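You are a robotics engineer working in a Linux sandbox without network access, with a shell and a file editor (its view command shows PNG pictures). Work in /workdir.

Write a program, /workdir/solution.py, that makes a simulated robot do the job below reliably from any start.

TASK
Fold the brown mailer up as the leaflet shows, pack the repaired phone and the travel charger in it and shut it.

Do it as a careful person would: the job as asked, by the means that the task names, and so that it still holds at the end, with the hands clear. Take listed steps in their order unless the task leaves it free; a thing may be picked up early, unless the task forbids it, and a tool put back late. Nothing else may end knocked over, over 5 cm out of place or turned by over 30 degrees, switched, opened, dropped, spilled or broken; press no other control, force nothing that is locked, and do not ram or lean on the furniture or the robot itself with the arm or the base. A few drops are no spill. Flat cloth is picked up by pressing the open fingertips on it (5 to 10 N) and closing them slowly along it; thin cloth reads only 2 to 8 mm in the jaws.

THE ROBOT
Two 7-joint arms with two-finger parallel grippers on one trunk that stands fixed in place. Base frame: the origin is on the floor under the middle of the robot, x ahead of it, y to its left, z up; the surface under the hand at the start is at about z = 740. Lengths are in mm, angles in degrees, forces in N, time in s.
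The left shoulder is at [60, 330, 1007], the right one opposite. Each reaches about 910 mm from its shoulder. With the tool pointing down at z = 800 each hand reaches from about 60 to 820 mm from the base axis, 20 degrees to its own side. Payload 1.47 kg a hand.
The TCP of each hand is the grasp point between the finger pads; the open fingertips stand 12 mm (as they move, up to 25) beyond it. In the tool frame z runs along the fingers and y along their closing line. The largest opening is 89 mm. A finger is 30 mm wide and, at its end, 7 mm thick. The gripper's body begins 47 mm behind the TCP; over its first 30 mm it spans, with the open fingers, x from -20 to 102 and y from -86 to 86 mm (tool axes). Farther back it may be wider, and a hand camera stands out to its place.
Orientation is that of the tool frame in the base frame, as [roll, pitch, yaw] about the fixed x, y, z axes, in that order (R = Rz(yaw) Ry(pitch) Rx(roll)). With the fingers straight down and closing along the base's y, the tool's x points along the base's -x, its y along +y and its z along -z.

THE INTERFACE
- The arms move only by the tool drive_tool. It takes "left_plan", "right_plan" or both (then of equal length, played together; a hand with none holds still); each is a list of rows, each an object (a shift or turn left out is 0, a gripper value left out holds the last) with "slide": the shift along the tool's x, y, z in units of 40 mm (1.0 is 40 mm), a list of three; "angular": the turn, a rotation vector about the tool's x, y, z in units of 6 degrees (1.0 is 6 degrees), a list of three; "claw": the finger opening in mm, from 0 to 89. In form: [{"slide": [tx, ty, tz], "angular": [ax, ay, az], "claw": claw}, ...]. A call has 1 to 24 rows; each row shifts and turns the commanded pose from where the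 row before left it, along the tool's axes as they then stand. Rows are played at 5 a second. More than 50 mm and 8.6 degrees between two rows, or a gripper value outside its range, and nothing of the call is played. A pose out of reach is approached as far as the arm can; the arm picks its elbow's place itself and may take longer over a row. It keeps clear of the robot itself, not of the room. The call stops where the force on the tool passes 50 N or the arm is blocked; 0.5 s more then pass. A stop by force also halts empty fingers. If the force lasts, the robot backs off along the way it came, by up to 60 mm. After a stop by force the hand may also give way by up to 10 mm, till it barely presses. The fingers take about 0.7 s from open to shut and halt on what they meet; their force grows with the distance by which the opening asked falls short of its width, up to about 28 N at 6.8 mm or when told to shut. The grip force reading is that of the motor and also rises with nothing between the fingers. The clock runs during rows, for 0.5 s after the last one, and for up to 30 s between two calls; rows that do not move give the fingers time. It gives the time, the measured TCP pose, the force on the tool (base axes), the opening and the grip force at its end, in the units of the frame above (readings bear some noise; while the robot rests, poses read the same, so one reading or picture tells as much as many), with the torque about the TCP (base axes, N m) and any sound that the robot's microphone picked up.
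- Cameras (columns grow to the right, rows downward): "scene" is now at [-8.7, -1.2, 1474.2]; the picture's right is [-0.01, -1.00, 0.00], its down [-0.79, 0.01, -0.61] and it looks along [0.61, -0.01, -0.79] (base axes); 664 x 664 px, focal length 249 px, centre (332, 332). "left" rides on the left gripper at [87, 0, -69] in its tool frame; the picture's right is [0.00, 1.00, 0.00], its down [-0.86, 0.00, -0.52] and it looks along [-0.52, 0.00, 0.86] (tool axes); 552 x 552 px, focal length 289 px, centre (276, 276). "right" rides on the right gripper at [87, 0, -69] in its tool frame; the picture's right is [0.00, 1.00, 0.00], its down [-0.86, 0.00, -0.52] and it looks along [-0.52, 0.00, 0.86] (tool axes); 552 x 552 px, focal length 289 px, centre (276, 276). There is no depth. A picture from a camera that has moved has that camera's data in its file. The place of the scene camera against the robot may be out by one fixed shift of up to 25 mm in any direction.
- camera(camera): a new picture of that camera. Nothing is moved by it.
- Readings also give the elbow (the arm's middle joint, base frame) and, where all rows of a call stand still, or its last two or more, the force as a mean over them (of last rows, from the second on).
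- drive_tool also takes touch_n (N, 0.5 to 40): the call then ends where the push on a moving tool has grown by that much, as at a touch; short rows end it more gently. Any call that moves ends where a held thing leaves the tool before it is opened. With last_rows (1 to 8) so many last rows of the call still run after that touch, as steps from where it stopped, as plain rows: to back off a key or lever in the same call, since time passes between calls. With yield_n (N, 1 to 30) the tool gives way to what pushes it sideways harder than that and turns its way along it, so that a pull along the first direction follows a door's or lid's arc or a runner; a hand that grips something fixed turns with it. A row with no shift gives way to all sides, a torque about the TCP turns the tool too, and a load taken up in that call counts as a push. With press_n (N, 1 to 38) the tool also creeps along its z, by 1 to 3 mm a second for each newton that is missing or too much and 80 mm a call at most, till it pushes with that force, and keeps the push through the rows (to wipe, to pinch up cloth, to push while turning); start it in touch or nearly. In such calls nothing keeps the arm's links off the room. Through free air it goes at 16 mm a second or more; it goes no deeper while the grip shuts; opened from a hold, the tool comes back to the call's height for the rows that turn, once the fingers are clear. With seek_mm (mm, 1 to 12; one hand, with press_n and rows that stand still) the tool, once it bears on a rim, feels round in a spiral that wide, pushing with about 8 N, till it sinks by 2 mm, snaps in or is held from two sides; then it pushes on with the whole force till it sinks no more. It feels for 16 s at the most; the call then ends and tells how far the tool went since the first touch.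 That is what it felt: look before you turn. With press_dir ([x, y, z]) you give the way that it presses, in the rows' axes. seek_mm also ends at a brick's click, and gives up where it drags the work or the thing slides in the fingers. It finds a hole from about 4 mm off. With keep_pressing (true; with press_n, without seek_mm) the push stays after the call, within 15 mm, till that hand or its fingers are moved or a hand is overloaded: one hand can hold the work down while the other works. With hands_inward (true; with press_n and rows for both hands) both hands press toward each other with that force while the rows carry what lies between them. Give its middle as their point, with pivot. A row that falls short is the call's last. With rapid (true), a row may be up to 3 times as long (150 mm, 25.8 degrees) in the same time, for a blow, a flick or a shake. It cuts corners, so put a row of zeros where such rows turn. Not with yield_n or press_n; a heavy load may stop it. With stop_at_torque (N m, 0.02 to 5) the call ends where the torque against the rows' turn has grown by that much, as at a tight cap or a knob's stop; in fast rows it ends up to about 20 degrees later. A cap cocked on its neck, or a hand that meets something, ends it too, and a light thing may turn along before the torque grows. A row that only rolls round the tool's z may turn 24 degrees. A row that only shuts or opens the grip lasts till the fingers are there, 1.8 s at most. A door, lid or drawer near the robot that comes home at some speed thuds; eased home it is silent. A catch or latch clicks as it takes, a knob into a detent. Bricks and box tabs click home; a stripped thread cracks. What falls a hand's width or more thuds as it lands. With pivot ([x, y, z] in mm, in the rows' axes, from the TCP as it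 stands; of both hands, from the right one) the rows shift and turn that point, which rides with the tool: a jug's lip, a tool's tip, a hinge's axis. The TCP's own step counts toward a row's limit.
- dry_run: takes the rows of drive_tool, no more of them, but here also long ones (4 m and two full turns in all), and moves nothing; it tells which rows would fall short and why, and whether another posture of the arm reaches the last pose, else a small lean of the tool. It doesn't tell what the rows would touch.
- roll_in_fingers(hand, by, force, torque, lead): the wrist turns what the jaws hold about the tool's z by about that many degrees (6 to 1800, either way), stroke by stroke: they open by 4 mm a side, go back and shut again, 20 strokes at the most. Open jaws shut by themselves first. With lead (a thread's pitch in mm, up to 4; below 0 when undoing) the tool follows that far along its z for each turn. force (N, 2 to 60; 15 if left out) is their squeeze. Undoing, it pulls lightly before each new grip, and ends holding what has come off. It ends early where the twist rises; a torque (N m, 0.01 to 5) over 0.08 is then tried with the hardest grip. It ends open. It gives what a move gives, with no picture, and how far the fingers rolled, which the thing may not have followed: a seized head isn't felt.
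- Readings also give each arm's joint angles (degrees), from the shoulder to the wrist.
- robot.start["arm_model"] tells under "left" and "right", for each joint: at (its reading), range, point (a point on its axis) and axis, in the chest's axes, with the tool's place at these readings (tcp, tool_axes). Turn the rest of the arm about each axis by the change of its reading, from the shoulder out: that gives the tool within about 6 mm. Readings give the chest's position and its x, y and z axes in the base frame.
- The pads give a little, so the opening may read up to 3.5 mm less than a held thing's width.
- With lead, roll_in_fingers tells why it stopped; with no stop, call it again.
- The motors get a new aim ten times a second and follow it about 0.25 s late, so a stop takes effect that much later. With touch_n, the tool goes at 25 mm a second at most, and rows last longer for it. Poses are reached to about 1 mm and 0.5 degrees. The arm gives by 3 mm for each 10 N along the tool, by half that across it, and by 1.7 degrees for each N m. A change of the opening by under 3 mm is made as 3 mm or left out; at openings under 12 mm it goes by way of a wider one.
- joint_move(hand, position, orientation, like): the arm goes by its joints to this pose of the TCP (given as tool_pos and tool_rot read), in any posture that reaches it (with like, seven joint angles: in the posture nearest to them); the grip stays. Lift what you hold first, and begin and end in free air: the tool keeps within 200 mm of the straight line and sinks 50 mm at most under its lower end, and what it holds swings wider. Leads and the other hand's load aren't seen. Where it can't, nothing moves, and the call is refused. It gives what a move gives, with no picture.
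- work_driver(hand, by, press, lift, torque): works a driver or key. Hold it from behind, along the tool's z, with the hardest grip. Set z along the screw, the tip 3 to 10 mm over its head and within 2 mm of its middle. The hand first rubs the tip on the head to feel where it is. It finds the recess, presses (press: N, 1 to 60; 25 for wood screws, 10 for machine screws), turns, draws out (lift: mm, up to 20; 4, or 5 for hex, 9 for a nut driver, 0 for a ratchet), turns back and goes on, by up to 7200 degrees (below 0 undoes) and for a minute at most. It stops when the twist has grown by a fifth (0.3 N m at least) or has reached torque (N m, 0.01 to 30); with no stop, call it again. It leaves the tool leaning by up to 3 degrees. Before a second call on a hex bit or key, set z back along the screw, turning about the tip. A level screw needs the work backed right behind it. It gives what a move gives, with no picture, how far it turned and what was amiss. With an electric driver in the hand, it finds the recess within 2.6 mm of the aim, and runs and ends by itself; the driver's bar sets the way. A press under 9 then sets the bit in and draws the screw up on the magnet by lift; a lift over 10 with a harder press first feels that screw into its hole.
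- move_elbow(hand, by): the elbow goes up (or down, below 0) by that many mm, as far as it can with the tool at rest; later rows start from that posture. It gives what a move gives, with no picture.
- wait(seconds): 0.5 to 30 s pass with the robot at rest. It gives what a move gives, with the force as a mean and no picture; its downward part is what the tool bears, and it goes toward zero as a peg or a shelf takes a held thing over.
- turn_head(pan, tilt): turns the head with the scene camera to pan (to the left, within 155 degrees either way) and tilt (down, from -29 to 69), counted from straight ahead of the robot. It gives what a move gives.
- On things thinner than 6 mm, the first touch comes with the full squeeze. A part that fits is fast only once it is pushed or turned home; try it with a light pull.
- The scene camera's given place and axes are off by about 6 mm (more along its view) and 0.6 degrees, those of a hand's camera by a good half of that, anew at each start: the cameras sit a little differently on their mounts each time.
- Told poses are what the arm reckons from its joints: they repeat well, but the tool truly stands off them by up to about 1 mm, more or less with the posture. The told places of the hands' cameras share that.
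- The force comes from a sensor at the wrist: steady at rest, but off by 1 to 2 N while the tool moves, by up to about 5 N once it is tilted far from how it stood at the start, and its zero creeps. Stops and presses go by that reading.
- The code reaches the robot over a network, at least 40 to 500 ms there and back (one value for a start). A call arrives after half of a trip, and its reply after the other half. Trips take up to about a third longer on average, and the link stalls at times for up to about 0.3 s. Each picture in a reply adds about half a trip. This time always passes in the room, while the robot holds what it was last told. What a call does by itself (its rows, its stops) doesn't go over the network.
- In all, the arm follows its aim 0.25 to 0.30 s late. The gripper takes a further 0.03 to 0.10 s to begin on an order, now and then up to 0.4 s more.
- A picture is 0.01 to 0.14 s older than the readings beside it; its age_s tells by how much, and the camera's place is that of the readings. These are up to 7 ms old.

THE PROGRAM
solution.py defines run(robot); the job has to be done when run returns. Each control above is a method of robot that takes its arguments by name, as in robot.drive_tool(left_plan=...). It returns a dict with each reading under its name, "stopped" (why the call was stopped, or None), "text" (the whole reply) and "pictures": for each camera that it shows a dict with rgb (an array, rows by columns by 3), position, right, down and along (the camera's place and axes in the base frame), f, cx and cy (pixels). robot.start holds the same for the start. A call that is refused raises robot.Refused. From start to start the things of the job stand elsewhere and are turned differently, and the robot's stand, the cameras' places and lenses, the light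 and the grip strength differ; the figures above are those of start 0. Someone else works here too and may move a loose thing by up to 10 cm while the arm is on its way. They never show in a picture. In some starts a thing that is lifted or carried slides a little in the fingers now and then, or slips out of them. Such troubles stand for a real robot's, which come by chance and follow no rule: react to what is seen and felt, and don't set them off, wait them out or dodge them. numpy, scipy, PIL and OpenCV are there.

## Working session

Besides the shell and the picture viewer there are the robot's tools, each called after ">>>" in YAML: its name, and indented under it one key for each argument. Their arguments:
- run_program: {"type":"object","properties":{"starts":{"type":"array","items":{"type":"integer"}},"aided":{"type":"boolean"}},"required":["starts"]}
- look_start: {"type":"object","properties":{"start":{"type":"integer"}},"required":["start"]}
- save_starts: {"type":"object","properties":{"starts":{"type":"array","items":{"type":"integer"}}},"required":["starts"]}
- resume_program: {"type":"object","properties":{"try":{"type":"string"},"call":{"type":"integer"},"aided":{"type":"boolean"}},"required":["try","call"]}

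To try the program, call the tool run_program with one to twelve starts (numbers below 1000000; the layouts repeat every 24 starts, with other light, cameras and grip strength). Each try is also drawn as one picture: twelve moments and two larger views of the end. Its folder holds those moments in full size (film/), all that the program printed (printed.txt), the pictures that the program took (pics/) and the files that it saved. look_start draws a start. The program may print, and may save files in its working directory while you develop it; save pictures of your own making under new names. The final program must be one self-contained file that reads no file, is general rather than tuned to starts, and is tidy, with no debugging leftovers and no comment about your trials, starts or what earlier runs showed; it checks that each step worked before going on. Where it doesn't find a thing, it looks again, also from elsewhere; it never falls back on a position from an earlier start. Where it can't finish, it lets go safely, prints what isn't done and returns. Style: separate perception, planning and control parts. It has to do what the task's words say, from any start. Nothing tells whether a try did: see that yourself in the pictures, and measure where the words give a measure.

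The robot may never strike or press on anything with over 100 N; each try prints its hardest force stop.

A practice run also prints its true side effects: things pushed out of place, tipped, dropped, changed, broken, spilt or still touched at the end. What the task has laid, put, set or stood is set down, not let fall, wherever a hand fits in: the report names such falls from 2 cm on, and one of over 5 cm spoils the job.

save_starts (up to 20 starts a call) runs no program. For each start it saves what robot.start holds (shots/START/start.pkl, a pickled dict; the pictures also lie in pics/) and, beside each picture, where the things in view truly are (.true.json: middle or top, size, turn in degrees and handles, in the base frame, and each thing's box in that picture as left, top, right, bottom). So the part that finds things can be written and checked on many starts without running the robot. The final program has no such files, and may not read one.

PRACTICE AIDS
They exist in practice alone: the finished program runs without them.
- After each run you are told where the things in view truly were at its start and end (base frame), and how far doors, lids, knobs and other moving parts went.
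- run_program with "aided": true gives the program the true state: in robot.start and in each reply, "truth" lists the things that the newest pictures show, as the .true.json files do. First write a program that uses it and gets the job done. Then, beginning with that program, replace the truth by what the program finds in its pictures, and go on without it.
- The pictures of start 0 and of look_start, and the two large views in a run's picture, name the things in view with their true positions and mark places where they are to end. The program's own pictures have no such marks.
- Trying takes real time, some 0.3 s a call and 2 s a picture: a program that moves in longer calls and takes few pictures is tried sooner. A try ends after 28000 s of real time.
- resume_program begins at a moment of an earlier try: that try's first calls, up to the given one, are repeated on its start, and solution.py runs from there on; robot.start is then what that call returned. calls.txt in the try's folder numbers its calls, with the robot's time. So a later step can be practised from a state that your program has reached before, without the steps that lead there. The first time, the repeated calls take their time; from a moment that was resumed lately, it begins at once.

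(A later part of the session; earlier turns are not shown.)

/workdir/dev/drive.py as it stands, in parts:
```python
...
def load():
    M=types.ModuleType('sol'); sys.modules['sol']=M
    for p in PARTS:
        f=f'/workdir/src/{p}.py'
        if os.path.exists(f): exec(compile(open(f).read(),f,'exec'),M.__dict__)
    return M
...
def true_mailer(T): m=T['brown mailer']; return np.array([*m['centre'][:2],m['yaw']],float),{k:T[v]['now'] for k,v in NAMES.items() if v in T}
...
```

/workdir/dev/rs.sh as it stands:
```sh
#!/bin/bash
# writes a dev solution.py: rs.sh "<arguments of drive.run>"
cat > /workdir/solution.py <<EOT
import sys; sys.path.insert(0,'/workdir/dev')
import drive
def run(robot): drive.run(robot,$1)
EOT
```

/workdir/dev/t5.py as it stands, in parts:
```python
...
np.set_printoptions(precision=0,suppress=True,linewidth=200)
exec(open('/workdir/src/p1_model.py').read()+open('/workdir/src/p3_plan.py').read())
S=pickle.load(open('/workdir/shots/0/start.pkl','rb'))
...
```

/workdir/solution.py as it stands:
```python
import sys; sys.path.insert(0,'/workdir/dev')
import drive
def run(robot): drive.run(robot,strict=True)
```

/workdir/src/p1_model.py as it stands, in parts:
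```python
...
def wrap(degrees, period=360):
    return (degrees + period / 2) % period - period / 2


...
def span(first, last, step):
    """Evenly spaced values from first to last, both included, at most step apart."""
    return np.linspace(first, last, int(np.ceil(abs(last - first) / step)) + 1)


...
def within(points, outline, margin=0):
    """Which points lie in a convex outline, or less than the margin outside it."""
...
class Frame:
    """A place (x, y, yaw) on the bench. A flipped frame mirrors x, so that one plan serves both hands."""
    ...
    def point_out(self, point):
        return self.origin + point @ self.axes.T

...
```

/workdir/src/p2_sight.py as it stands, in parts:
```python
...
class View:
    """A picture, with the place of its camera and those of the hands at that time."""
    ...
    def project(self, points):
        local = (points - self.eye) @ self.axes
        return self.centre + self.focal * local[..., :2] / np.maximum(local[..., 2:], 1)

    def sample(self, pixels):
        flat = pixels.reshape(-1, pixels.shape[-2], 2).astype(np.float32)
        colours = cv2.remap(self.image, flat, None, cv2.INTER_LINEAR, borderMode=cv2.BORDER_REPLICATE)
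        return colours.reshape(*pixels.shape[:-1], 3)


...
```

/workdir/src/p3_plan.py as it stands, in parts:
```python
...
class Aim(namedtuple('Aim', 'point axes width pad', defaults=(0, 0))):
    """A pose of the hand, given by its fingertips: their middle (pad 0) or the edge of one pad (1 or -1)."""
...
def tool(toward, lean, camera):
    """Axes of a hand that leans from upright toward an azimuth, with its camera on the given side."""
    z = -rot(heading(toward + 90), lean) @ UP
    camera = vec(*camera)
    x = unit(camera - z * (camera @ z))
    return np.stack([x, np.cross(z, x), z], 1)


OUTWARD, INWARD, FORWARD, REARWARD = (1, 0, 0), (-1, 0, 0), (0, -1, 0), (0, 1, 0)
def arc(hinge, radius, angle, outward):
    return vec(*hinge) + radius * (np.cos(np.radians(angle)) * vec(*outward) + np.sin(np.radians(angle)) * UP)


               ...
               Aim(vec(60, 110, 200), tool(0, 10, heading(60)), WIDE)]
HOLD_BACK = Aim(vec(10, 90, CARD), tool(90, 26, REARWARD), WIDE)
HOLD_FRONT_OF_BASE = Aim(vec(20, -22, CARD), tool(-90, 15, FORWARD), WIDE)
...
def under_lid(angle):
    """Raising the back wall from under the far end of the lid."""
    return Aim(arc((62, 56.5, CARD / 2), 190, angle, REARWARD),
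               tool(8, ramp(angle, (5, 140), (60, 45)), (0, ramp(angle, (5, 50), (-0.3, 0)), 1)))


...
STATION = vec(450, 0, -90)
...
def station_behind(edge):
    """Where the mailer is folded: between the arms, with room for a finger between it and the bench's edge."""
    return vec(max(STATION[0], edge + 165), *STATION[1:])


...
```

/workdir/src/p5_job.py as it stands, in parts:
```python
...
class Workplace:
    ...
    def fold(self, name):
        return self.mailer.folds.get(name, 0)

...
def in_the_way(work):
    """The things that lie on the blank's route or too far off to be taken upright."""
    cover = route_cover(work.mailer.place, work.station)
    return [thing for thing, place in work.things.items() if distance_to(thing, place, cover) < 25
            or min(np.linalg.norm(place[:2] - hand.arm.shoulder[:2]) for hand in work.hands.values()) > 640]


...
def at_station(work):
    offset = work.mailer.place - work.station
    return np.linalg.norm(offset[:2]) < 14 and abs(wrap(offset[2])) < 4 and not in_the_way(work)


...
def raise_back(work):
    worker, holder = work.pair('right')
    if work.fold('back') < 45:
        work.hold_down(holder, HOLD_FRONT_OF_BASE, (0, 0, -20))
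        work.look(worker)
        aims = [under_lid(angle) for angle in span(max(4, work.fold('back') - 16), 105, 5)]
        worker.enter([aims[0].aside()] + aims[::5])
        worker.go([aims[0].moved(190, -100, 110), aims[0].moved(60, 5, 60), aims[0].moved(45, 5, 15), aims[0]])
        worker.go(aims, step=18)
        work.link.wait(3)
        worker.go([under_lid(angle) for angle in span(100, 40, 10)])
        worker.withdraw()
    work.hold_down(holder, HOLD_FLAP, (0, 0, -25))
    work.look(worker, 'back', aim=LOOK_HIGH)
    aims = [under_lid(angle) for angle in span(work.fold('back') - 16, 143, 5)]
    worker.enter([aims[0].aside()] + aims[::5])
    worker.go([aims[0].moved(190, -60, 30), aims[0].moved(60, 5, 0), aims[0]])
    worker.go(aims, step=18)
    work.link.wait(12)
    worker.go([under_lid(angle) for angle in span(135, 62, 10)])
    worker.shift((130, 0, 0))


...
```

```bash
cd /workdir; python - <<'E'
p='/workdir/src/p3_plan.py'; s=open(p).read()
s=s.replace("HOLD_BACK = Aim(vec(10, 90, CARD), tool(90, 26, REARWARD), WIDE)","HOLD_BACK = Aim(vec(20, 90, CARD), tool(90, 24, REARWARD), WIDE)")
s=s.replace("""arc((62, 56.5, CARD / 2), 190, angle, REARWARD),
               tool(8, ramp""","""arc((63, 56.5, CARD / 2), 188, angle, REARWARD),
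               tool(4, ramp""")
s=s.replace("vec(max(STATION[0], edge + 165), *STATION[1:])","vec(np.clip(edge + 155, STATION[0], STATION[0] + 24), *STATION[1:])")
open(p,'w').write(s)
p='/workdir/src/p5_job.py'; s=open(p).read()
s=s.replace("span(max(4, work.fold('back') - 16), 105, 5)","span(max(5, work.fold('back') - 11), 105, 5)")
s=s.replace("return np.linalg.norm(offset[:2]) < 14 and abs(wrap(offset[2])) < 4 and not in_the_way(work)","return abs(offset[0]) < 7 and abs(offset[1]) < 12 and abs(wrap(offset[2])) < 3.5 and not in_the_way(work)")
open(p,'w').write(s)
E
cd dev; sed -i 's/places=((480.*$/places=((481,12,-86.5),(481,-12,-93.5),(486,12,-86.5),(486,-12,-93.5),(495,0,-90),(505,0,-90))/' t9.py; python t9.py | grep "loosen_back\|raise_back"; ./rs.sh "resume='069_start3/state_231.pkl',strict=True"
```

```text
l loosen_back:215/hold_down:43                         0x5     0x5     0x5     0x5     0x5    14x4
r loosen_back:217/lift_front_edge:190                 14x2    27x2    14x2    24x2    13x2    12x2
l raise_back:224/hold_down:43                          0x5     8x5     0x5     8x5     5x5     6x5
r raise_back:227                                       8x5     8x5     8x5     8x5     8x5     8x5
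l raise_back:233/hold_down:43                          8x5     5x5     8x5     4x5     7x5     5x5
r raise_back:236                                       8x5     8x5     8x5     8x5     8x5     8x5
```

>>> resume_program:
  try: "069_start3"
  call: 231
  aided: true

```text
start 3: the program ran to its end; ended at 1215 s after 327 calls; force stops 0; side effects: none; picture: runs/070_start3/film.png
truly, at the start (base frame, mm): brown mailer middle [529.0, 218.0, 741.0], turned 60.0 degrees; repaired phone middle [509.0, -77.0, 748.0], turned -32.0 degrees; brown mailer inside top [526.0, 220.0, 743.0], turned 60.0 degrees; travel charger middle [723.0, 188.0, 750.0], turned 41.0 degrees; brown mailer right lid wing middle [434.0, 399.0, 741.0], turned to 0.0 degrees (shut 90.0, open 0.0); brown mailer right back ear middle [515.0, 364.0, 741.0], turned to 0.0 degrees (shut 90.0, open 0.0); brown mailer lid middle [380.0, 304.0, 741.0], turned to -0.0 degrees (shut 90.0, open 0.0); brown mailer back wall middle [454.0, 261.0, 741.0], turned to -0.0 degrees (shut 90.0, open 0.0); brown mailer tuck flap middle [309.0, 345.0, 741.0], turned to -0.0 degrees (shut 90.0, open 0.0); brown mailer right outer wall middle [594.0, 330.0, 741.0], turned to -0.0 degrees (shut 90.0, open 0.0); brown mailer right wall top middle [611.0, 359.0, 741.0], turned to 0.0 degrees (shut 90.0, open 0.0); brown mailer right inner wall middle [627.0, 388.0, 741.0], turned to 0.0 degrees (shut 90.0, open 0.0); brown mailer left inner wall middle [432.0, 48.0, 741.0], turned to 0.0 degrees (shut 90.0, open 0.0); brown mailer left lid wing middle [325.0, 209.0, 741.0], turned to 0.0 degrees (shut 90.0, open 0.0); brown mailer left wall top middle [448.0, 77.0, 741.0], turned to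 0.0 degrees (shut 90.0, open 0.0); brown mailer right front ear middle [663.0, 279.0, 741.0], turned to -0.0 degrees (shut 90.0, open 0.0)
truly, at the end (base frame, mm): brown mailer right wall top middle [481.0, -58.0, 803.0], turned to 80.8 degrees (shut 90.0, open 0.0); brown mailer right outer wall middle [482.0, -61.0, 772.0], turned to 89.6 degrees (shut 90.0, open 0.0); brown mailer right inner wall middle [480.0, -55.0, 774.0], turned to 98.4 degrees (shut 90.0, open 0.0); brown mailer left wall top middle [416.0, 121.0, 803.0], turned to 80.4 degrees (shut 90.0, open 0.0); brown mailer left outer wall middle [415.0, 124.0, 772.0], turned to 89.6 degrees (shut 90.0, open 0.0); brown mailer left lid wing middle [419.0, 113.0, 778.0], turned to 90.4 degrees (shut 90.0, open 0.0); brown mailer left inner wall middle [417.0, 117.0, 774.0], turned to 98.9 degrees (shut 90.0, open 0.0); brown mailer lid middle [449.0, 31.0, 800.0], turned to 91.0 degrees (shut 90.0, open 0.0); brown mailer front wall middle [395.0, 12.0, 772.0], turned to 89.2 degrees (shut 90.0, open 0.0); brown mailer tuck flap middle [398.0, 13.0, 771.0], turned to 88.6 degrees (shut 90.0, open 0.0); brown mailer back wall middle [501.0, 50.0, 772.0], turned to 91.2 degrees (shut 90.0, open 0.0); leaflet middle [895.0, -121.0, 873.0], turned -84.0 degrees
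truly, parts that move: brown mailer right lid wing turns from 90 (shut) to 0 (open) degrees: 0 at the start, 0 to 152 on the way, 90.7 at the end; brown mailer right back ear turns from 90 (shut) to 0 (open) degrees: 0 at the start, -1.1 to 141.8 on the way, 89.5 at the end; brown mailer lid turns from 90 (shut) to 0 (open) degrees: -0 at the start, -72.3 to 91.2 on the way, 91 at the end; brown mailer back wall turns from 90 (shut) to 0 (open) degrees: -0 at the start, -0 to 101 on the way, 91.2 at the end; brown mailer tuck flap turns from 90 (shut) to 0 (open) degrees: -0 at the start, -0 to 143.2 on the way, 88.6 at the end; brown mailer right outer wall turns from 90 (shut) to 0 (open) degrees: -0 at the start, -0 to 90.4 on the way, 89.6 at the end; brown mailer right wall top turns from 90 (shut) to 0 (open) degrees: 0 at the start, -0.1 to 90.8 on the way, 80.8 at the end; brown mailer right inner wall turns from 90 (shut) to 0 (open) degrees: 0 at the start, 0 to 109.3 on the way, 98.4 at the end
232 raise the front wall: F=84 B=74
245 fold the right ears in: F=76 RFE=86 RBE=84
278 fold the left ears in: LFE=87 LBE=84
311 set the front wall upright: F=84
324 roll the right wall in: F=88 B=87 RFE=90 RBE=90 RO=90 RT=80 RI=99
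367 roll the left wall in: LBE=90 LO=90 LT=80 LI=99
410 fold the left wing in: LW=91
438 fold the right wing in: RW=91
467 fold the tuck flap: L=-43 T=86
488 pack the phone: 
511 pack the charger: 
530 shut the lid: L=91 T=89
The mailer is packed and shut.
558 calls, 1034 s
```

View /workdir/runs/070_start3/film.png

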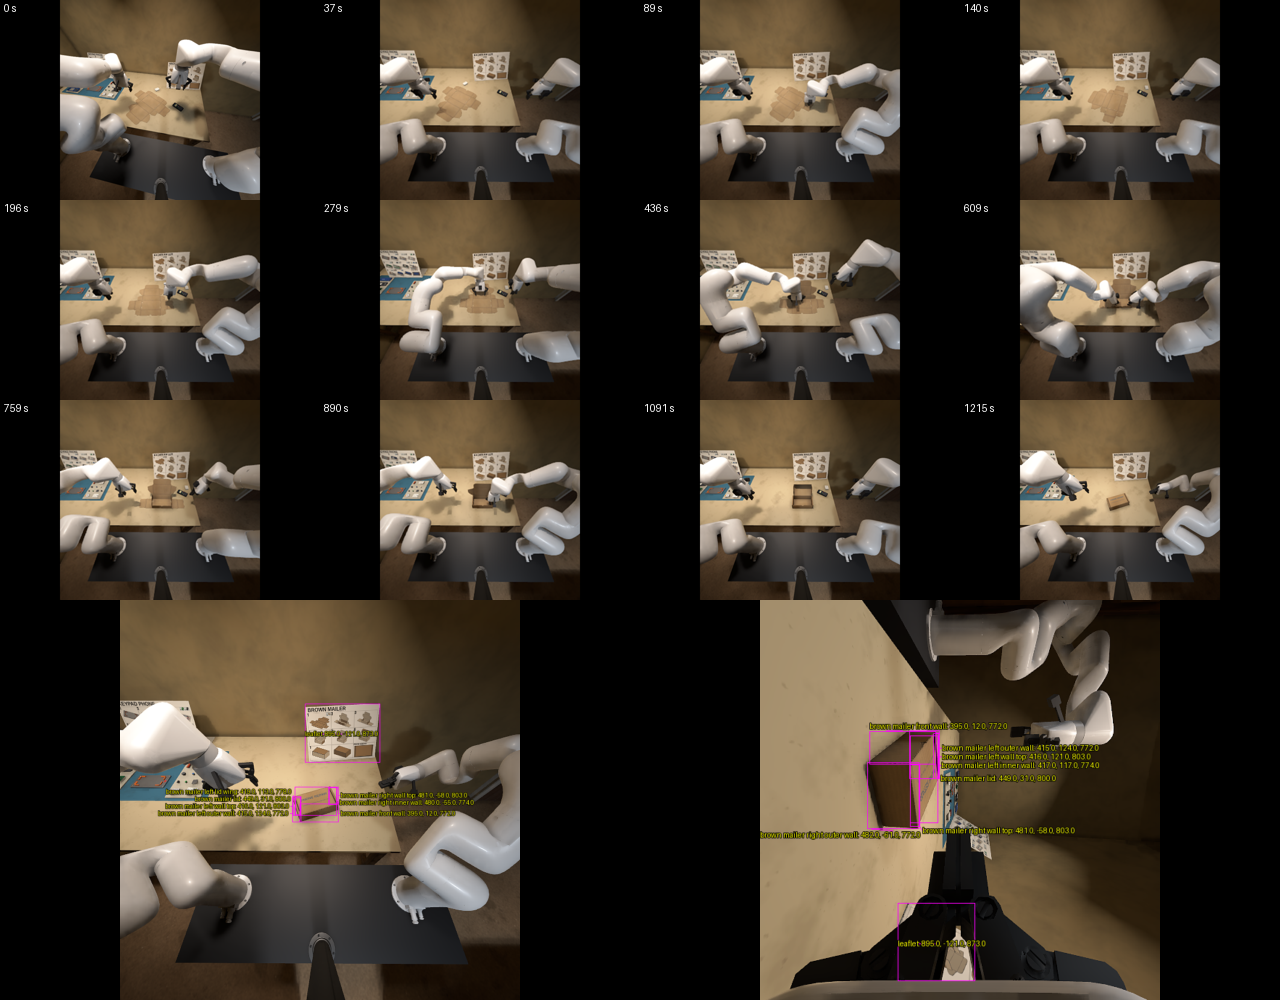

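```bash
cd /workdir/runs/070_start3; sed -n '/=== roll the right/,$p' log.txt | grep -v "look:3\|view:28\|survey" | sed 's/ q\[[^]]*\]//; s/ t[0-9]* / /; s/ drive / /; s/  */ /g' | cut -c1-170 | awk '/box=|===|SEEN|click|phone|charger|roll_side/' | cut -c1-165
```

```text
=== roll the right wall in (resume at 324)
325 roll_side:310 r[45.3 -5.1 7.7] w0 F[-0.4 2.3 4.6] box=(1,-3,0) 
326 roll_side:310 r[45.3 -6.4 8.1] w0 F[-0.1 0.8 0.7] box=(1,-4,-1) 
327 roll_side:310 r[45.4 -7. 13.2] w0 F[ 0. 0.4 -0.1] 
328 roll_side:310 r[260.9 -3.8 149.6] w0 F[-0.3 0.4 0.1] 
334 hold_for_rolling:301 l[69.5 81.5 79.2] w3 F[-0.3 -0.1 1.1] B=70 L=1 box=(2,-3,0) 
335 hold_for_rolling:302 l[69.8 59.3 83.5] w3 F[-1. 0.1 1. ] B=86 L=2 box=(2,-2,0) 
 SEEN 7 follow_mailer [450. -11. -90.] F=84 B=86 LFE=87 LBE=84 RFE=86 RBE=84 (0.0s)
342 roll_side:314 r[254. -8.6 178.5] w0 F[-0. -0.2 0.1] [lF[ 1 1 11]] box=(0,0,0) 
343 roll_side:314 joint r[259.5 -10.5 160. ] w0 F[ 0.2 -0.2 0.2] [lF[ 1 1 10]] 
344 roll_side:315 r[260.9 -27.6 30.6] w0 F[-0. -0.1 -0.3] [lF[ 1 1 10]] 
345 roll_side:316 l[72.6 61.8 83. ] w3 F[-0.4 -0.1 0.3] box=(-1,0,0) 
346 roll_side:318 l[ 86.5 61.7 105.3] w3 F[-0.3 0.3 -0.5] B=83 L=1 LO=3 LT=1 LI=1 box=(-3,1,0) tilt=9 
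347 roll_side:319 r[210.4 -27.9 21.2] w0 F[ 0.1 -0. -0.1] [lF[0 0 0]] B=82 box=(-3,2,0) tilt=10 
348 roll_side:320 l[72.8 62.1 83.5] w3 F[0.3 0. 0.1] B=87 L=2 LO=1 RO=14 RT=8 RI=7 box=(-1,1,0) tilt=1 
349 roll_side:321 l[72.5 62.7 83.5] w3 F[ 2.1 0.6 11.8] L=3 RO=13 tilt=2 
350 roll_side:321 l[72.6 62.6 83.5] w3 F[ 0.6 1. 11.2] 
351 roll_side:323 r[ 98.5 -9. 106. ] w0 F[ 0.8 -0.3 0.2] [lF[ 0 1 11]] B=88 L=2 RFE=89 RBE=89 RO=88 RT=7 RI=6 
352 roll_side:324 r[83.5 -8.9 31.1] w45 F[-0.8 0. 1.9] [lF[ 0 0 11]] L=3 RO=89 RT=91 RI=47 box=(-1,0,0) tilt=0 
353 roll_side:326 r[94.7 -9.3 13.7] w9 F[-5.2 2. -0.4] [lF[-1 1 10]] RFE=90 RBE=90 RO=90 RT=71 RI=109 box=(0,0,0) 
354 roll_side:329 r[94.7 -9.3 13.7] w9 F[-4.9 1.9 -0.7] [lF[-1 0 11]] 
355 roll_side:329 r[94.8 -9.3 13.7] w9 F[-4.9 1.8 -0.5] [lF[-1 0 11]] 
356 roll_side:332 r[94.8 -9.3 13.7] w9 F[-0. -1.4 10.4] [lF[-1 1 10]] 
357 roll_side:332 r[94.8 -9.3 13.6] w9 F[ 3.2 -4.4 20.6] [lF[-2 1 10]] RT=72 RI=108 
358 roll_side:332 r[95. -9. 3.3] w9 F[-1.4 0.3 5.1] [lF[-1 0 10]] F=87 B=86 L=2 RT=80 RI=100 heard: click, click
 SEEN 8 follow_mailer [451. -11. -90.] F=88 B=87 LFE=87 LBE=84 RFE=90 RBE=90 RO=90 RT=80 RI=99 (0.0s)
=== roll the left wall in (resume at 367)
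368 roll_side:310 l[73.8 61.3 83.4] w3 F[-0.8 0.4 0.5] L=1 box=(-2,1,0) tilt=0 
369 roll_side:310 l[73.4 61.3 83.3] w29 F[-0.5 0.4 0.4] 
370 roll_side:310 l[259.7 19.4 149.5] w29 F[-0.2 0.4 -0.1] 
376 hold_wall:48 r[95.2 -9.4 24.2] w10 F[-0.1 0.4 -0.1] B=88 RT=81 RI=100 box=(0,1,0) 
377 hold_wall:49 r[94.9 -9.1 24.2] w10 F[ 2.6 -4.2 15.3] box=(0,2,0) 
 SEEN 9 follow_mailer [452. -11. -90.] F=88 B=88 LFE=87 LBE=84 RFE=90 RBE=90 RO=90 RT=81 RI=100 (0.0s)
385 roll_side:314 l[256.1 -11. 177.7] w0 F[-0.4 -0.2 0. ] [rF[0 1 8]] box=(1,-0,0) 
386 roll_side:314 joint l[260. -10.1 159.8] w0 F[0. 0. 0.4] [rF[ 4 -2 14]] 
387 roll_side:315 l[259.9 -28. 31.1] w0 F[ 0. 0. -0.2] [rF[ 1 -1 9]] LO=0 
388 roll_side:316 r[ 96.7 -12.8 23.7] w10 F[0.2 0.1 0.5] box=(2,-2,0) 
389 roll_side:318 r[101.7 -12.3 23.5] w10 F[ 0.2 -0.8 1.9] box=(4,-2,0) tilt=11 
390 roll_side:319 l[210.1 -27.6 20.7] w0 F[ 0.1 0.3 -0.4] [rF[0 0 4]] box=(4,-1,0) 
391 roll_side:320 r[ 97.8 -12.3 23.5] w10 F[0.1 0.3 0. ] LO=13 LT=7 LI=6 box=(3,-1,0) tilt=1 
392 roll_side:321 r[ 96.5 -11.7 23.4] w10 F[ 5.3 -5.2 16.8] LO=14 LT=8 LI=7 box=(2,-1,0) tilt=0 
393 roll_side:321 r[ 97.9 -12.5 23.6] w10 F[0.1 1.4 9.3] LO=12 LT=7 box=(3,-1,0) tilt=1 
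394 roll_side:321 r[ 98.1 -12.6 23.5] w10 F[-0.1 -1.6 9.7] box=(3,-2,0) 
395 roll_side:323 l[ 97.2 -9.1 105.8] w0 F[ 0.6 -0.2 0. ] [rF[ 1 0 12]] LFE=89 LBE=89 LO=87 box=(4,-1,0) tilt=0 
396 roll_side:324 l[82.6 -8.8 31.7] w46 F[-1. -0.5 2. ] [rF[ 2 0 11]] LFE=90 LBE=90 LO=90 LT=99 LI=38 box=(4,-2,0) 
397 roll_side:326 l[92.4 -9.3 16.1] w11 F[-2.9 -0.7 5.1] [rF[-1 0 10]] LT=69 LI=109 box=(2,-2,0) 
398 roll_side:329 l[92.7 -9.3 16. ] w10 F[-2.8 -1.1 6.4] [rF[-2 2 8]] 
399 roll_side:329 l[92.7 -9.3 16. ] w10 F[-2.7 -0.9 6. ] [rF[-1 1 10]] LI=110 
400 roll_side:332 l[93.2 -9.5 15.5] w9 F[-0.5 -2.7 13.6] [rF[-1 1 10]] LT=75 LI=105 
401 roll_side:332 l[93.2 -9. 14.3] w9 F[ 2.1 -4.8 20.3] [rF[-1 0 10]] LT=80 LI=100 heard: click, click
 SEEN 10 follow_mailer [449. -15. -90.] F=89 B=89 LFE=90 LBE=90 LO=90 LT=80 LI=99 RFE=90 RBE=90 RO=90 RT=81 RI=100 (0.0s)
=== fold the left wing in (resume at 410)
411 hold_wall:47 r[ 96.7 -12.2 21.8] w10 F[0.2 0.5 0.4] box=(2,-1,0) 
419 hold_wall:48 r[ 40. -56.5 28. ] w3 F[0. 0.3 0.1] F=90 box=(2,-0,0) 
420 hold_wall:49 r[ 39.6 -56.1 27.4] w3 F[ 3.5 -4.4 15.6] box=(2,1,0) 
421 hold_wall:49 r[ 39.6 -56.8 27.7] w3 F[-1.5 1.1 8.3] box=(2,-0,0) tilt=1 
 SEEN 11 follow_mailer [449. -17. -90.] F=90 B=89 LFE=90 LBE=90 LO=90 LT=80 LI=99 RFE=90 RBE=90 RO=90 RT=81 RI=99 (0.0s)
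427 fold_wing:343 l[258.3 -11.1 258.7] w0 F[ 0. 0. -0.2] [rF[ 1 -2 12]] box=(0,0,0) 
428 fold_wing:343 joint l[260.1 20.1 160. ] w0 F[ 0.1 0. -0.1] [rF[ 1 -2 12]] box=(-1,0,0) 
430 fold_wing:345 l[ 54.2 33.6 123.7] w0 F[ 1.4 -1.2 0. ] [rF[ 1 0 10]] L=-4 LW=152 box=(1,2,-1) 
431 fold_wing:346 wait [rF[1 0 9]] box=(1,1,-1) 
432 fold_wing:347 l[186.8 16.5 129.7] w0 F[-0.2 -0. 0.1] [rF[2 0 9]] L=-1 LW=91 box=(1,1,0) 
 SEEN 12 follow_mailer [449. -18. -90.] F=90 B=89 LFE=90 LBE=90 LO=90 LT=80 LI=99 LW=91 RFE=90 RBE=90 RO=90 RT=81 RI=99 (0.0s)
=== fold the right wing in (resume at 438)
439 fold_wing:339 r[ 38.6 -59.1 25.7] w3 F[-0.2 -0.3 0.8] box=(1,-2,0) 
447 hold_wall:48 l[ 39.3 -57.2 28. ] w3 F[0. 0. 0.4] box=(1,-1,0) 
448 hold_wall:49 l[ 38.7 -56.8 27.5] w3 F[ 3.1 -4. 13.5] box=(1,-0,0) 
 SEEN 13 follow_mailer [448. -19. -90.] F=90 B=89 LFE=90 LBE=90 LO=90 LT=80 LI=99 LW=91 RFE=90 RBE=90 RO=90 RT=81 RI=99 (0.0s)
456 fold_wing:343 r[256.8 -9.7 258.2] w0 F[0.1 0.1 0. ] [lF[0 0 9]] box=(0,0,0) 
459 fold_wing:345 r[ 53.1 32.9 124.9] w0 F[ 1.3 -1.5 0.1] [lF[1 0 9]] L=-3 RW=152 box=(-2,2,1) 
460 fold_wing:346 wait [lF[1 1 7]] box=(-2,1,1) 
461 fold_wing:347 r[186.1 16.2 130.1] w0 F[-0.1 -0.3 -0.2] [lF[1 0 7]] L=-1 RW=91 box=(-1,0,0) 
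 SEEN 14 follow_mailer [448. -18. -90.] F=90 B=89 LFE=90 LBE=90 LO=90 LT=80 LI=99 LW=91 RFE=90 RBE=90 RO=90 RT=81 RI=99 RW=91 (0.0s)
=== fold the tuck flap (resume at 467)
 SEEN 15 follow_mailer [448. -17. -90.] F=90 B=89 LFE=90 LBE=90 LO=90 LT=80 LI=99 LW=91 RFE=90 RBE=90 RO=90 RT=81 RI=99 RW=91 (0.0s)
472 fold_tuck:363 r[258.2 -10.8 258.8] w44 F[-0.1 0.1 -0.2] [lF[1 0 6]] box=(0,0,0) 
474 fold_tuck:363 r[ 19.7 61.1 240.6] w44 F[-0.1 0. 0.6] [lF[ 2 -2 8]] box=(-0,-1,0) 
480 fold_tuck:366 r[ 10.4 118.7 156.8] w3 F[-1.2 -1.4 -0.7] [lF[1 0 7]] B=90 L=-46 T=87 box=(1,-2,0) 
481 fold_tuck:367 r[ 10.2 119.8 157.5] w30 F[-0.3 -0.2 -0.6] [lF[0 0 6]] B=89 L=-43 T=86 box=(-0,-2,0) 
 SEEN 16 follow_mailer [446. -16. -90.] F=90 B=90 L=-43 T=86 LFE=90 LBE=90 LO=90 LT=80 LI=99 LW=91 RFE=90 RBE=90 RO=90 RT=81 RI=99 RW=91 (0.0s)
=== pack the phone (resume at 488)
 SEEN 17 find_thing phone [ 580. -240. -32.] (0.0s)
 SEEN 18 find_thing charger [ 661. -300. -90.] (0.0s)
 SEEN 19 find_thing phone [ 580. -240. -32.] (0.0s)
 SEEN 20 find_thing phone [ 580. -240. -32.] (0.0s)
500 take:118 r[ 580.3 -239.2 7.4] w49 F[ 0.1 -0.2 -0.1] phone=(580,-241,8,-32,t0) 
501 carry:132 r[445.9 7.3 97.7] w49 F[ 0.2 -0.7 -1.3] L=-40 LW=90 box=(-63,0,19) phone=(446,6,98,0,t0) 
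502 carry:133 r[446.1 7.7 25.1] w49 F[-0.2 -0.5 -1.4] RI=98 box=(-46,4,20) phone=(446,6,26,0,t14) 
503 carry:133 r[445.4 7.8 23.6] w49 F[0. 0.4 1.3] phone=(446,6,25,0,t14) touch
504 carry:135 r[445.6 6.9 24.4] w54 F[0. 0.3 1.2] phone=(446,4,11,0,t0) 
 SEEN 21 follow_mailer [450. 30. -70.] F=90 B=90 L=-40 T=86 LFE=90 LBE=90 LO=90 LT=80 LI=99 LW=90 RFE=90 RBE=90 RO=90 RT=81 RI=98 RW=91 (0.0s)
=== pack the charger (resume at 511)
 SEEN 22 find_thing charger [ 661. -300. -90.] (0.0s)
 SEEN 23 find_thing charger [ 661. -300. -90.] (0.0s)
 SEEN 24 find_thing charger [ 661. -300. -90.] (0.0s)
520 carry:132 r[470.2 -26.5 98.7] w52 F[-0.1 -0.5 -0.3] box=(-1,-1,0) phone=(445,6,11,0,t0) charger=(471,-27,101,-70,t1) 
521 carry:133 r[469.3 -25.7 26.8] w52 F[-0.2 0. 1.2] charger=(469,-26,29,-70,t0) 
522 carry:133 r[469.5 -25.7 26.8] w52 F[ 0.3 -0.2 -0.6] charger=(470,-26,29,-70,t0) touch
 SEEN 25 follow_mailer [449. 31. -70.] F=90 B=90 L=-40 T=86 LFE=90 LBE=90 LO=90 LT=80 LI=99 LW=90 RFE=90 RBE=90 RO=90 RT=81 RI=98 RW=91 (0.0s)
=== shut the lid (resume at 530)
531 hold_down:42 r[259. 20. 269.5] w89 F[0. 0.3 0.1] box=(0,0,0) 
 SEEN 26 follow_mailer [449. 31. -70.] F=90 B=90 L=-40 T=86 LFE=90 LBE=90 LO=90 LT=80 LI=99 LW=90 RFE=90 RBE=90 RO=90 RT=81 RI=98 RW=91 (0.0s)
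544 shut:395 joint l[260.2 88.7 173.3] w89 F[-0.1 -0.1 0.1] [rF[ 0 1 12]] charger=(469,-26,29,-70,t0) 
 SEEN 27 follow_mailer [449. 31. -70.] F=89 B=91 L=91 T=89 LFE=90 LBE=90 LO=90 LT=80 LI=99 LW=90 RFE=90 RBE=90 RO=90 RT=81 RI=98 RW=91 (0.0s)
```

```bash
cd /workdir/dev; cat > lk.py <<'E'
import pickle,glob,cv2,numpy as np
def looks(*runs,name=None):
    for r in runs:
        for f in sorted(glob.glob(f'/workdir/runs/{r}/look_*.pkl')):
            d=pickle.load(open(f,'rb'))
            if name is None or d['name'] in name: d['file']=f[14:-4].replace('look_',''); yield d
def sheet(ims,cols,path,size=None):
    if size: ims=[cv2.resize(i,(size,size),interpolation=cv2.INTER_AREA) for i in ims]
    ims=ims+[ims[0]*0]*(-len(ims)%cols)
    cv2.imwrite(path,np.vstack([np.hstack(ims[i:i+cols]) for i in range(0,len(ims),cols)])[...,::-1])
def label(im,t): im=np.ascontiguousarray(im).copy(); cv2.putText(im,t,(4,18),0,.55,(0,255,255),1,cv2.LINE_AA); return im
E
python - <<'E'
from lk import *
L=list(looks('069_start3',name=['follow_mailer']))[:7]+list(looks('070_start3',name=['follow_mailer']))
ims=[label(d['views'][0]['picture']['rgb'],d['file'][-3:]+' '+d['step']) for d in L]
print(len(ims)); sheet(ims[:15],5,'/workdir/pics/s1.png',390); sheet(ims[15:],4,'/workdir/pics/s2.png',440)
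E
```

```text
27
```

View /workdir/pics/s1.png

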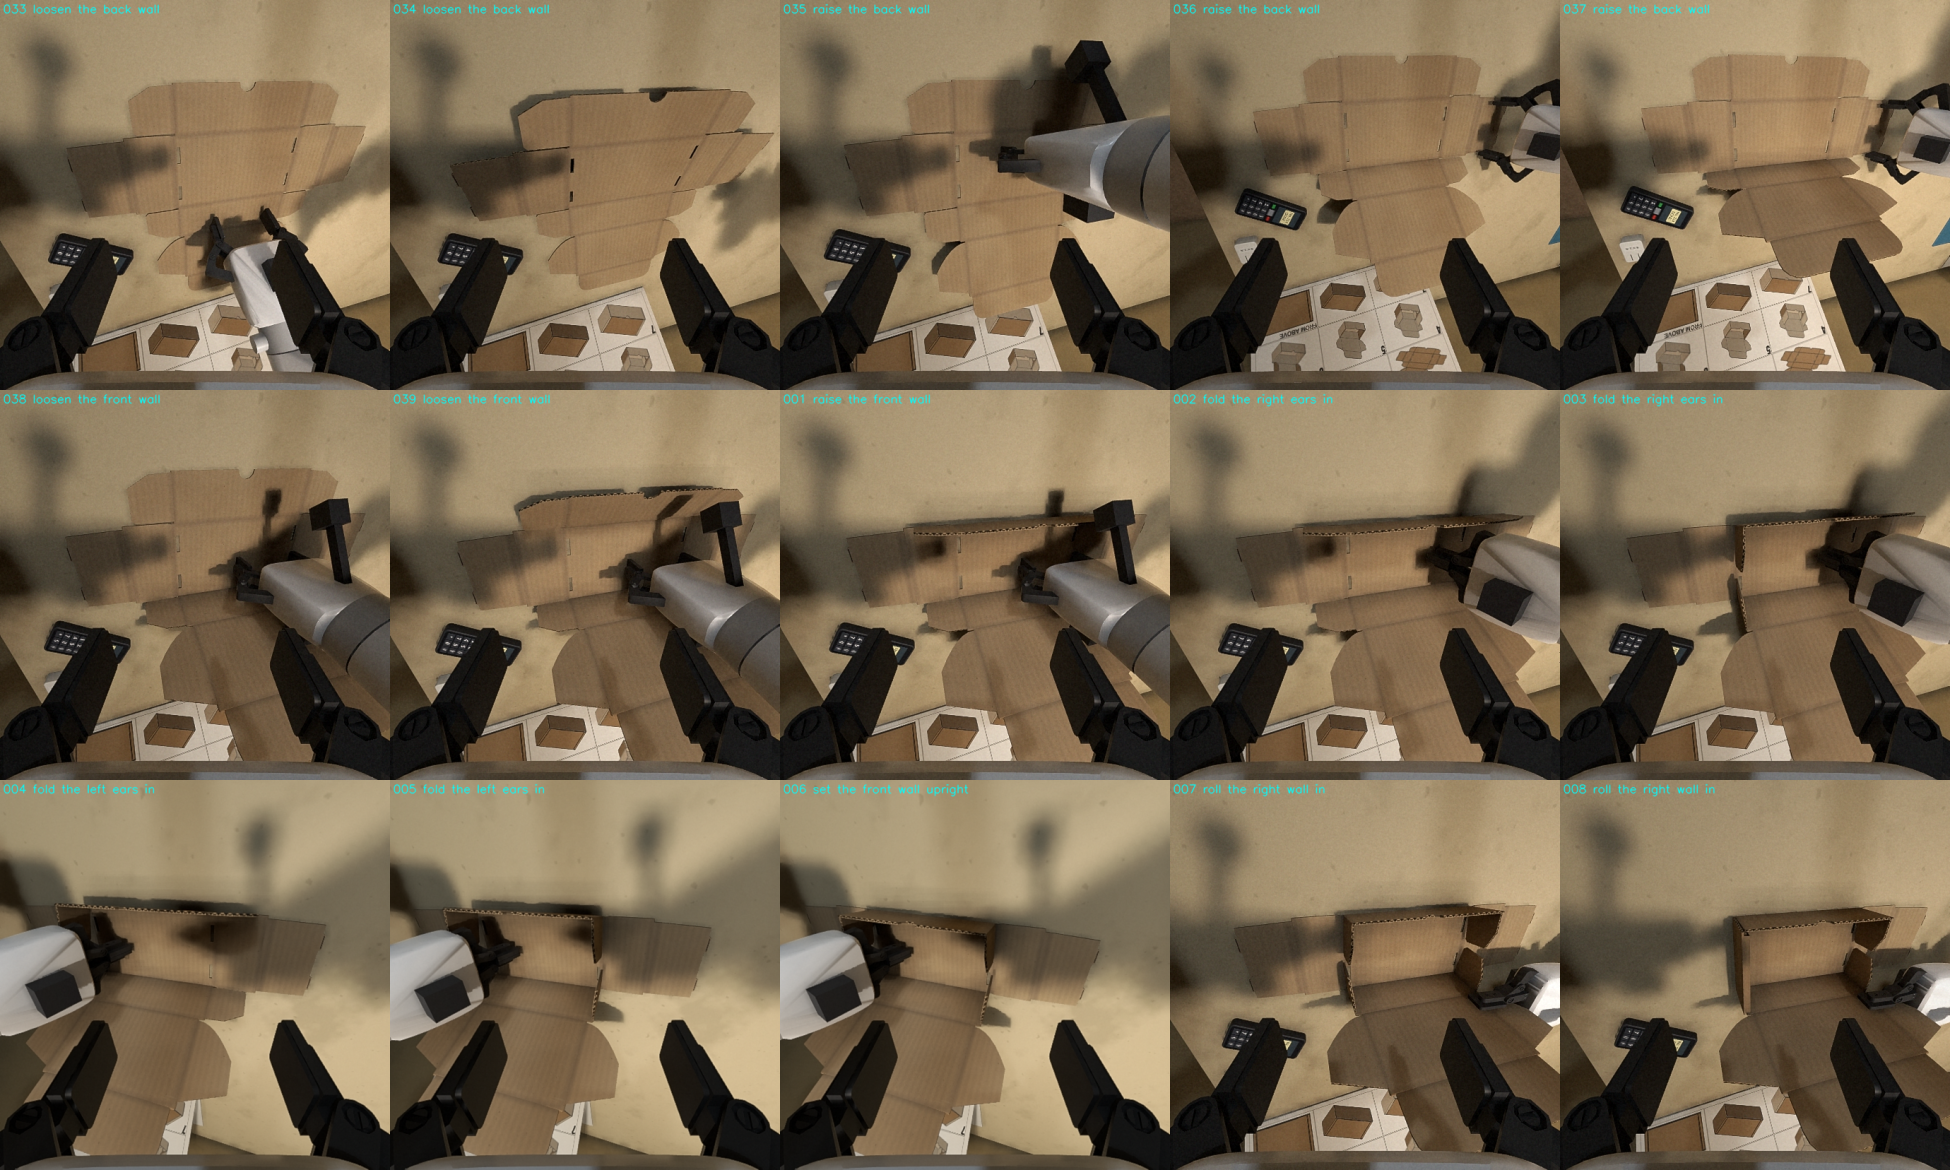

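View /workdir/pics/s2.png

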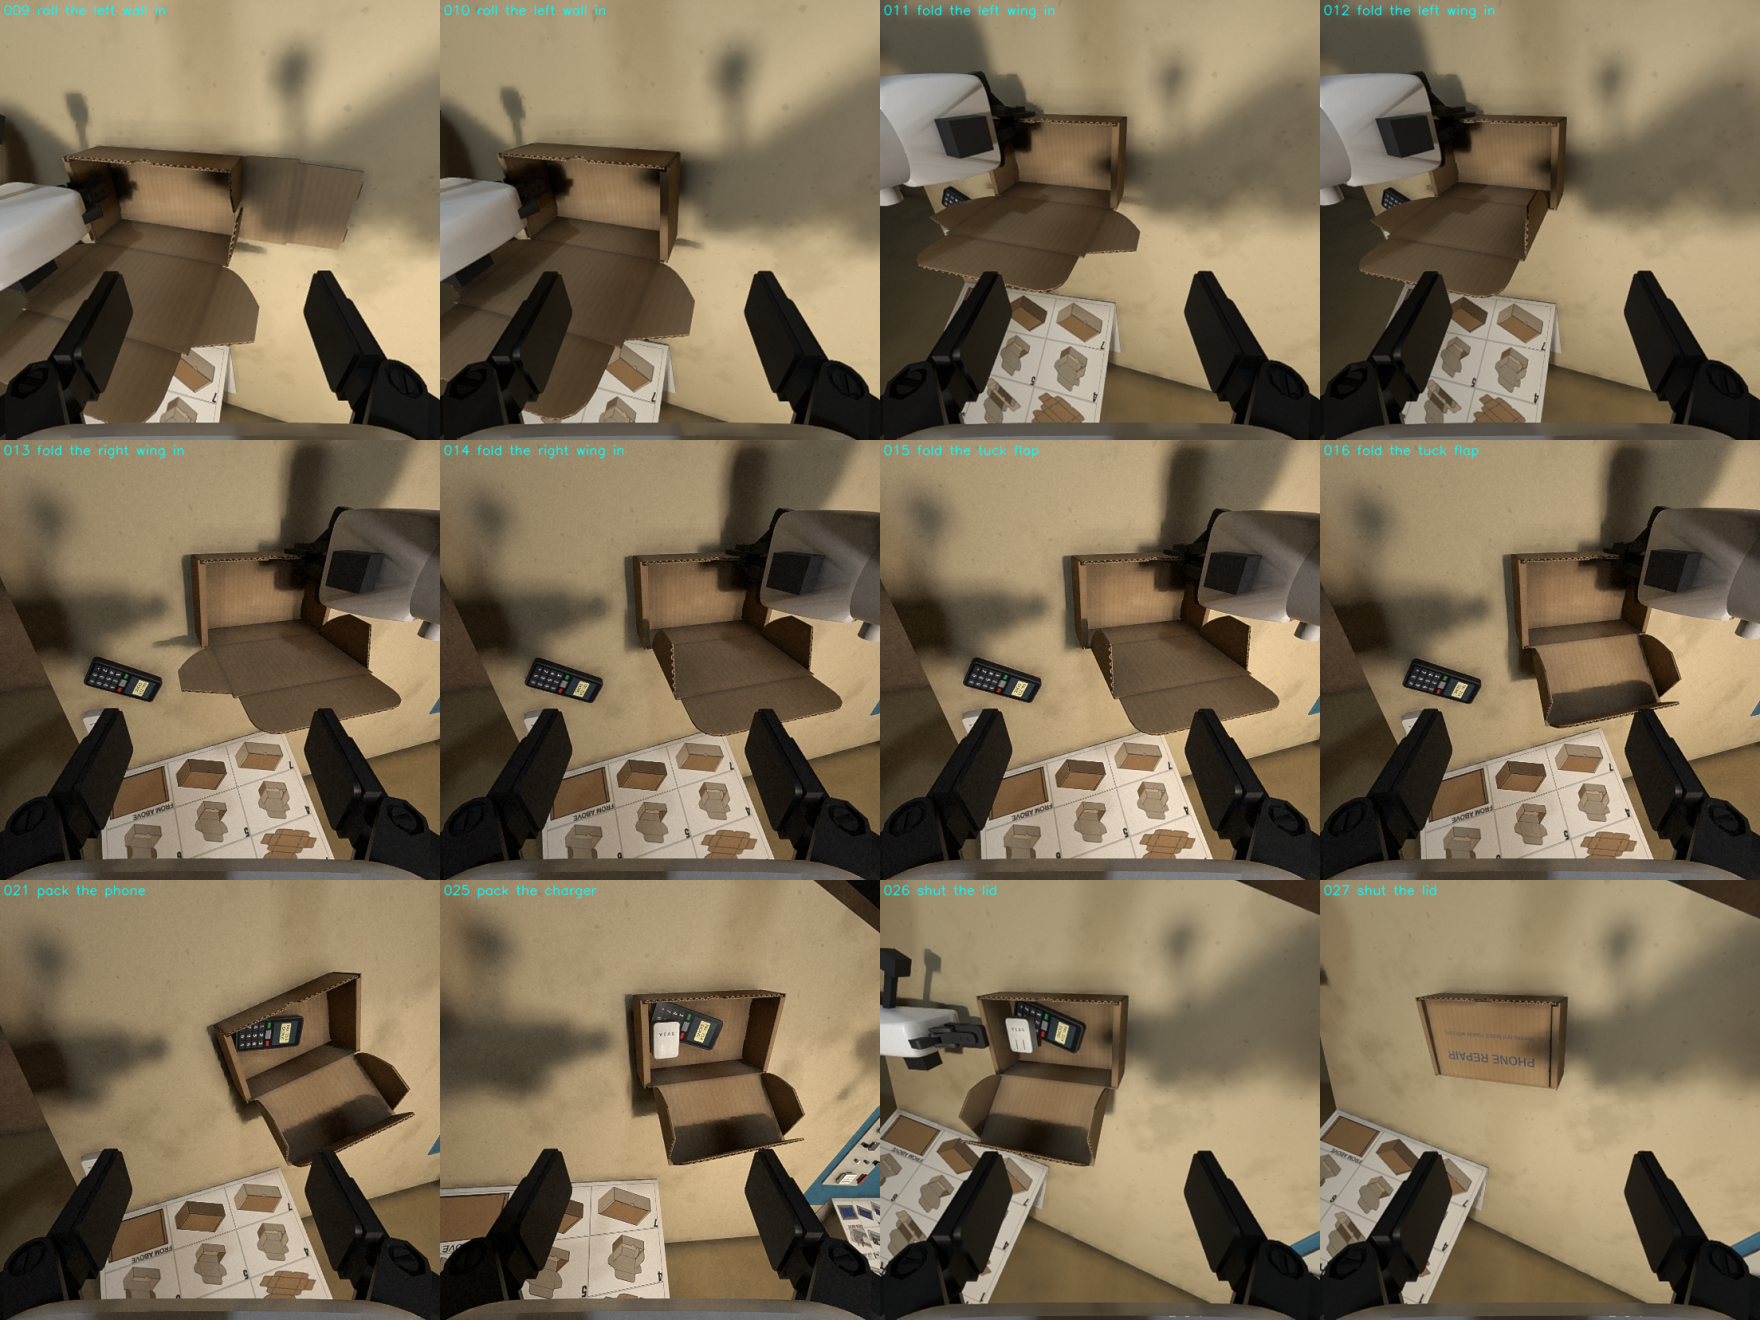

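```bash
cd /workdir/dev; python - <<'E'
import drive,pickle,json,numpy as np
M=drive.load(); np.set_printoptions(precision=2)
g=np.stack(np.meshgrid(np.arange(-260,260,6.),np.arange(-150,320,6.)),-1).reshape(-1,2)
ins=lambda p,m: np.any([M.within(p,P.outline,m) for P in M.PANELS.values()],0)
inner=np.all([ins(g+d,2) for d in((16,0),(-16,0),(0,16),(0,-16))],0); outer=ins(g,40)&~ins(g,18)
for s in range(0,24):
    S=pickle.load(open(f'/workdir/shots/{s}/start.pkl','rb'))
    T={t['name']:t for f in('scene','left','right') for t in json.load(open(f'/workdir/shots/{s}/pics/000_{f}.true.json'))['things']}
    v=M.View('scene',S['pictures']['scene'],{}); F=M.Frame(drive.true_mailer(T)[0])
    c=lambda P: np.median(v.sample(v.project(P)[None])[0],0)
    a,b=[c(F.point_out(np.c_[g[k],g[k,0]*0])) for k in(inner,outer)]
    th=[c(np.array([T[n]['centre']],float)+[0,0,8]+np.random.randn(60,3)*[9,9,0]) if n in T else b*0 for n in('travel charger','repaired phone')]
    print(s,'bench',(np.exp(b)-12).astype(int),'card',a-b,'charger',th[0]-b,'phone',th[1]-b)
E
```

```text
0 bench [191 161 119] card [-0.14 -0.2  -0.27] charger [0.14 0.23 0.39] phone [-1.06 -0.92 -0.74]
1 bench [198 172 134] card [-0.09 -0.15 -0.21] charger [0.1  0.19 0.36] phone [-1.16 -1.01 -0.76]
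2 bench [162 134  96] card [-0.14 -0.22 -0.26] charger [-0.28 -0.24 -0.15] phone [-1.52 -1.34 -1.15]
3 bench [212 187 144] card [-0.1  -0.17 -0.23] charger [0.16 0.28 0.47] phone [-1.96 -1.71 -1.47]
4 bench [217 183 139] card [-0.09 -0.15 -0.21] charger [-1.96 -1.89 -1.74] phone [-1.23 -1.01 -0.87]
5 bench [209 178 134] card [-0.09 -0.15 -0.2 ] charger [-0.22 -0.19 -0.15] phone [-1.32 -1.21 -1.15]
6 bench [182 156 114] card [-0.14 -0.21 -0.26] charger [0.2  0.27 0.45] phone [-1.13 -0.92 -0.78]
7 bench [199 180 144] card [-0.07 -0.14 -0.2 ] charger [0.14 0.23 0.41] phone [-1.26 -1.2  -0.97]
8 bench [199 173 126] card [-0.07 -0.13 -0.19] charger [0.07 0.14 0.29] phone [-1.26 -1.08 -0.91]
9 bench [172 145 103] card [-0.09 -0.16 -0.21] charger [0.14 0.22 0.39] phone [-0.92 -0.96 -0.74]
10 bench [167 140 102] card [-0.1  -0.17 -0.21] charger [0.18 0.26 0.45] phone [-1.31 -1.11 -0.91]
11 bench [201 163 116] card [-0.09 -0.16 -0.22] charger [-0.02  0.07  0.24] phone [-1.21 -0.97 -0.7 ]
12 bench [161 146 112] card [-0.13 -0.2  -0.25] charger [-0.21 -0.18 -0.11] phone [-1.55 -1.39 -1.24]
13 bench [229 189 134] card [-0.06 -0.13 -0.18] charger [-0.26 -0.23 -0.15] phone [-1.3  -1.15 -0.99]
14 bench [195 166 128] card [-0.11 -0.17 -0.22] charger [0.1  0.18 0.34] phone [-1.27 -1.08 -0.81]
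15 bench [185 159 121] card [-0.09 -0.16 -0.21] charger [-0.45 -0.44 -0.39] phone [-1.25 -1.3  -1.2 ]
16 bench [195 160 115] card [-0.09 -0.15 -0.2 ] charger [-0.11 -0.05  0.05] phone [-0.07  0.06  0.14]
17 bench [211 174 126] card [-0.05 -0.11 -0.15] charger [-0.1  -0.09 -0.09] phone [-0.33 -0.26 -0.18]
18 bench [213 189 148] card [-0.11 -0.18 -0.23] charger [0.17 0.28 0.48] phone [-1.04 -0.94 -0.72]
19 bench [205 173 126] card [-0.1  -0.16 -0.22] charger [0.16 0.24 0.43] phone [-1.13 -1.06 -0.88]
20 bench [200 180 140] card [-0.11 -0.17 -0.23] charger [0.12 0.18 0.35] phone [-1.04 -0.9  -0.7 ]
21 bench [194 166 128] card [-0.11 -0.17 -0.23] charger [0.17 0.27 0.44] phone [-1.01 -0.94 -0.79]
22 bench [153 132 101] card [-0.1  -0.16 -0.2 ] charger [0.1  0.16 0.33] phone [-1.1  -1.03 -0.85]
23 bench [225 185 134] card [-0.12 -0.19 -0.26] charger [0.09 0.19 0.37] phone [-1.29 -1.06 -0.94]
```

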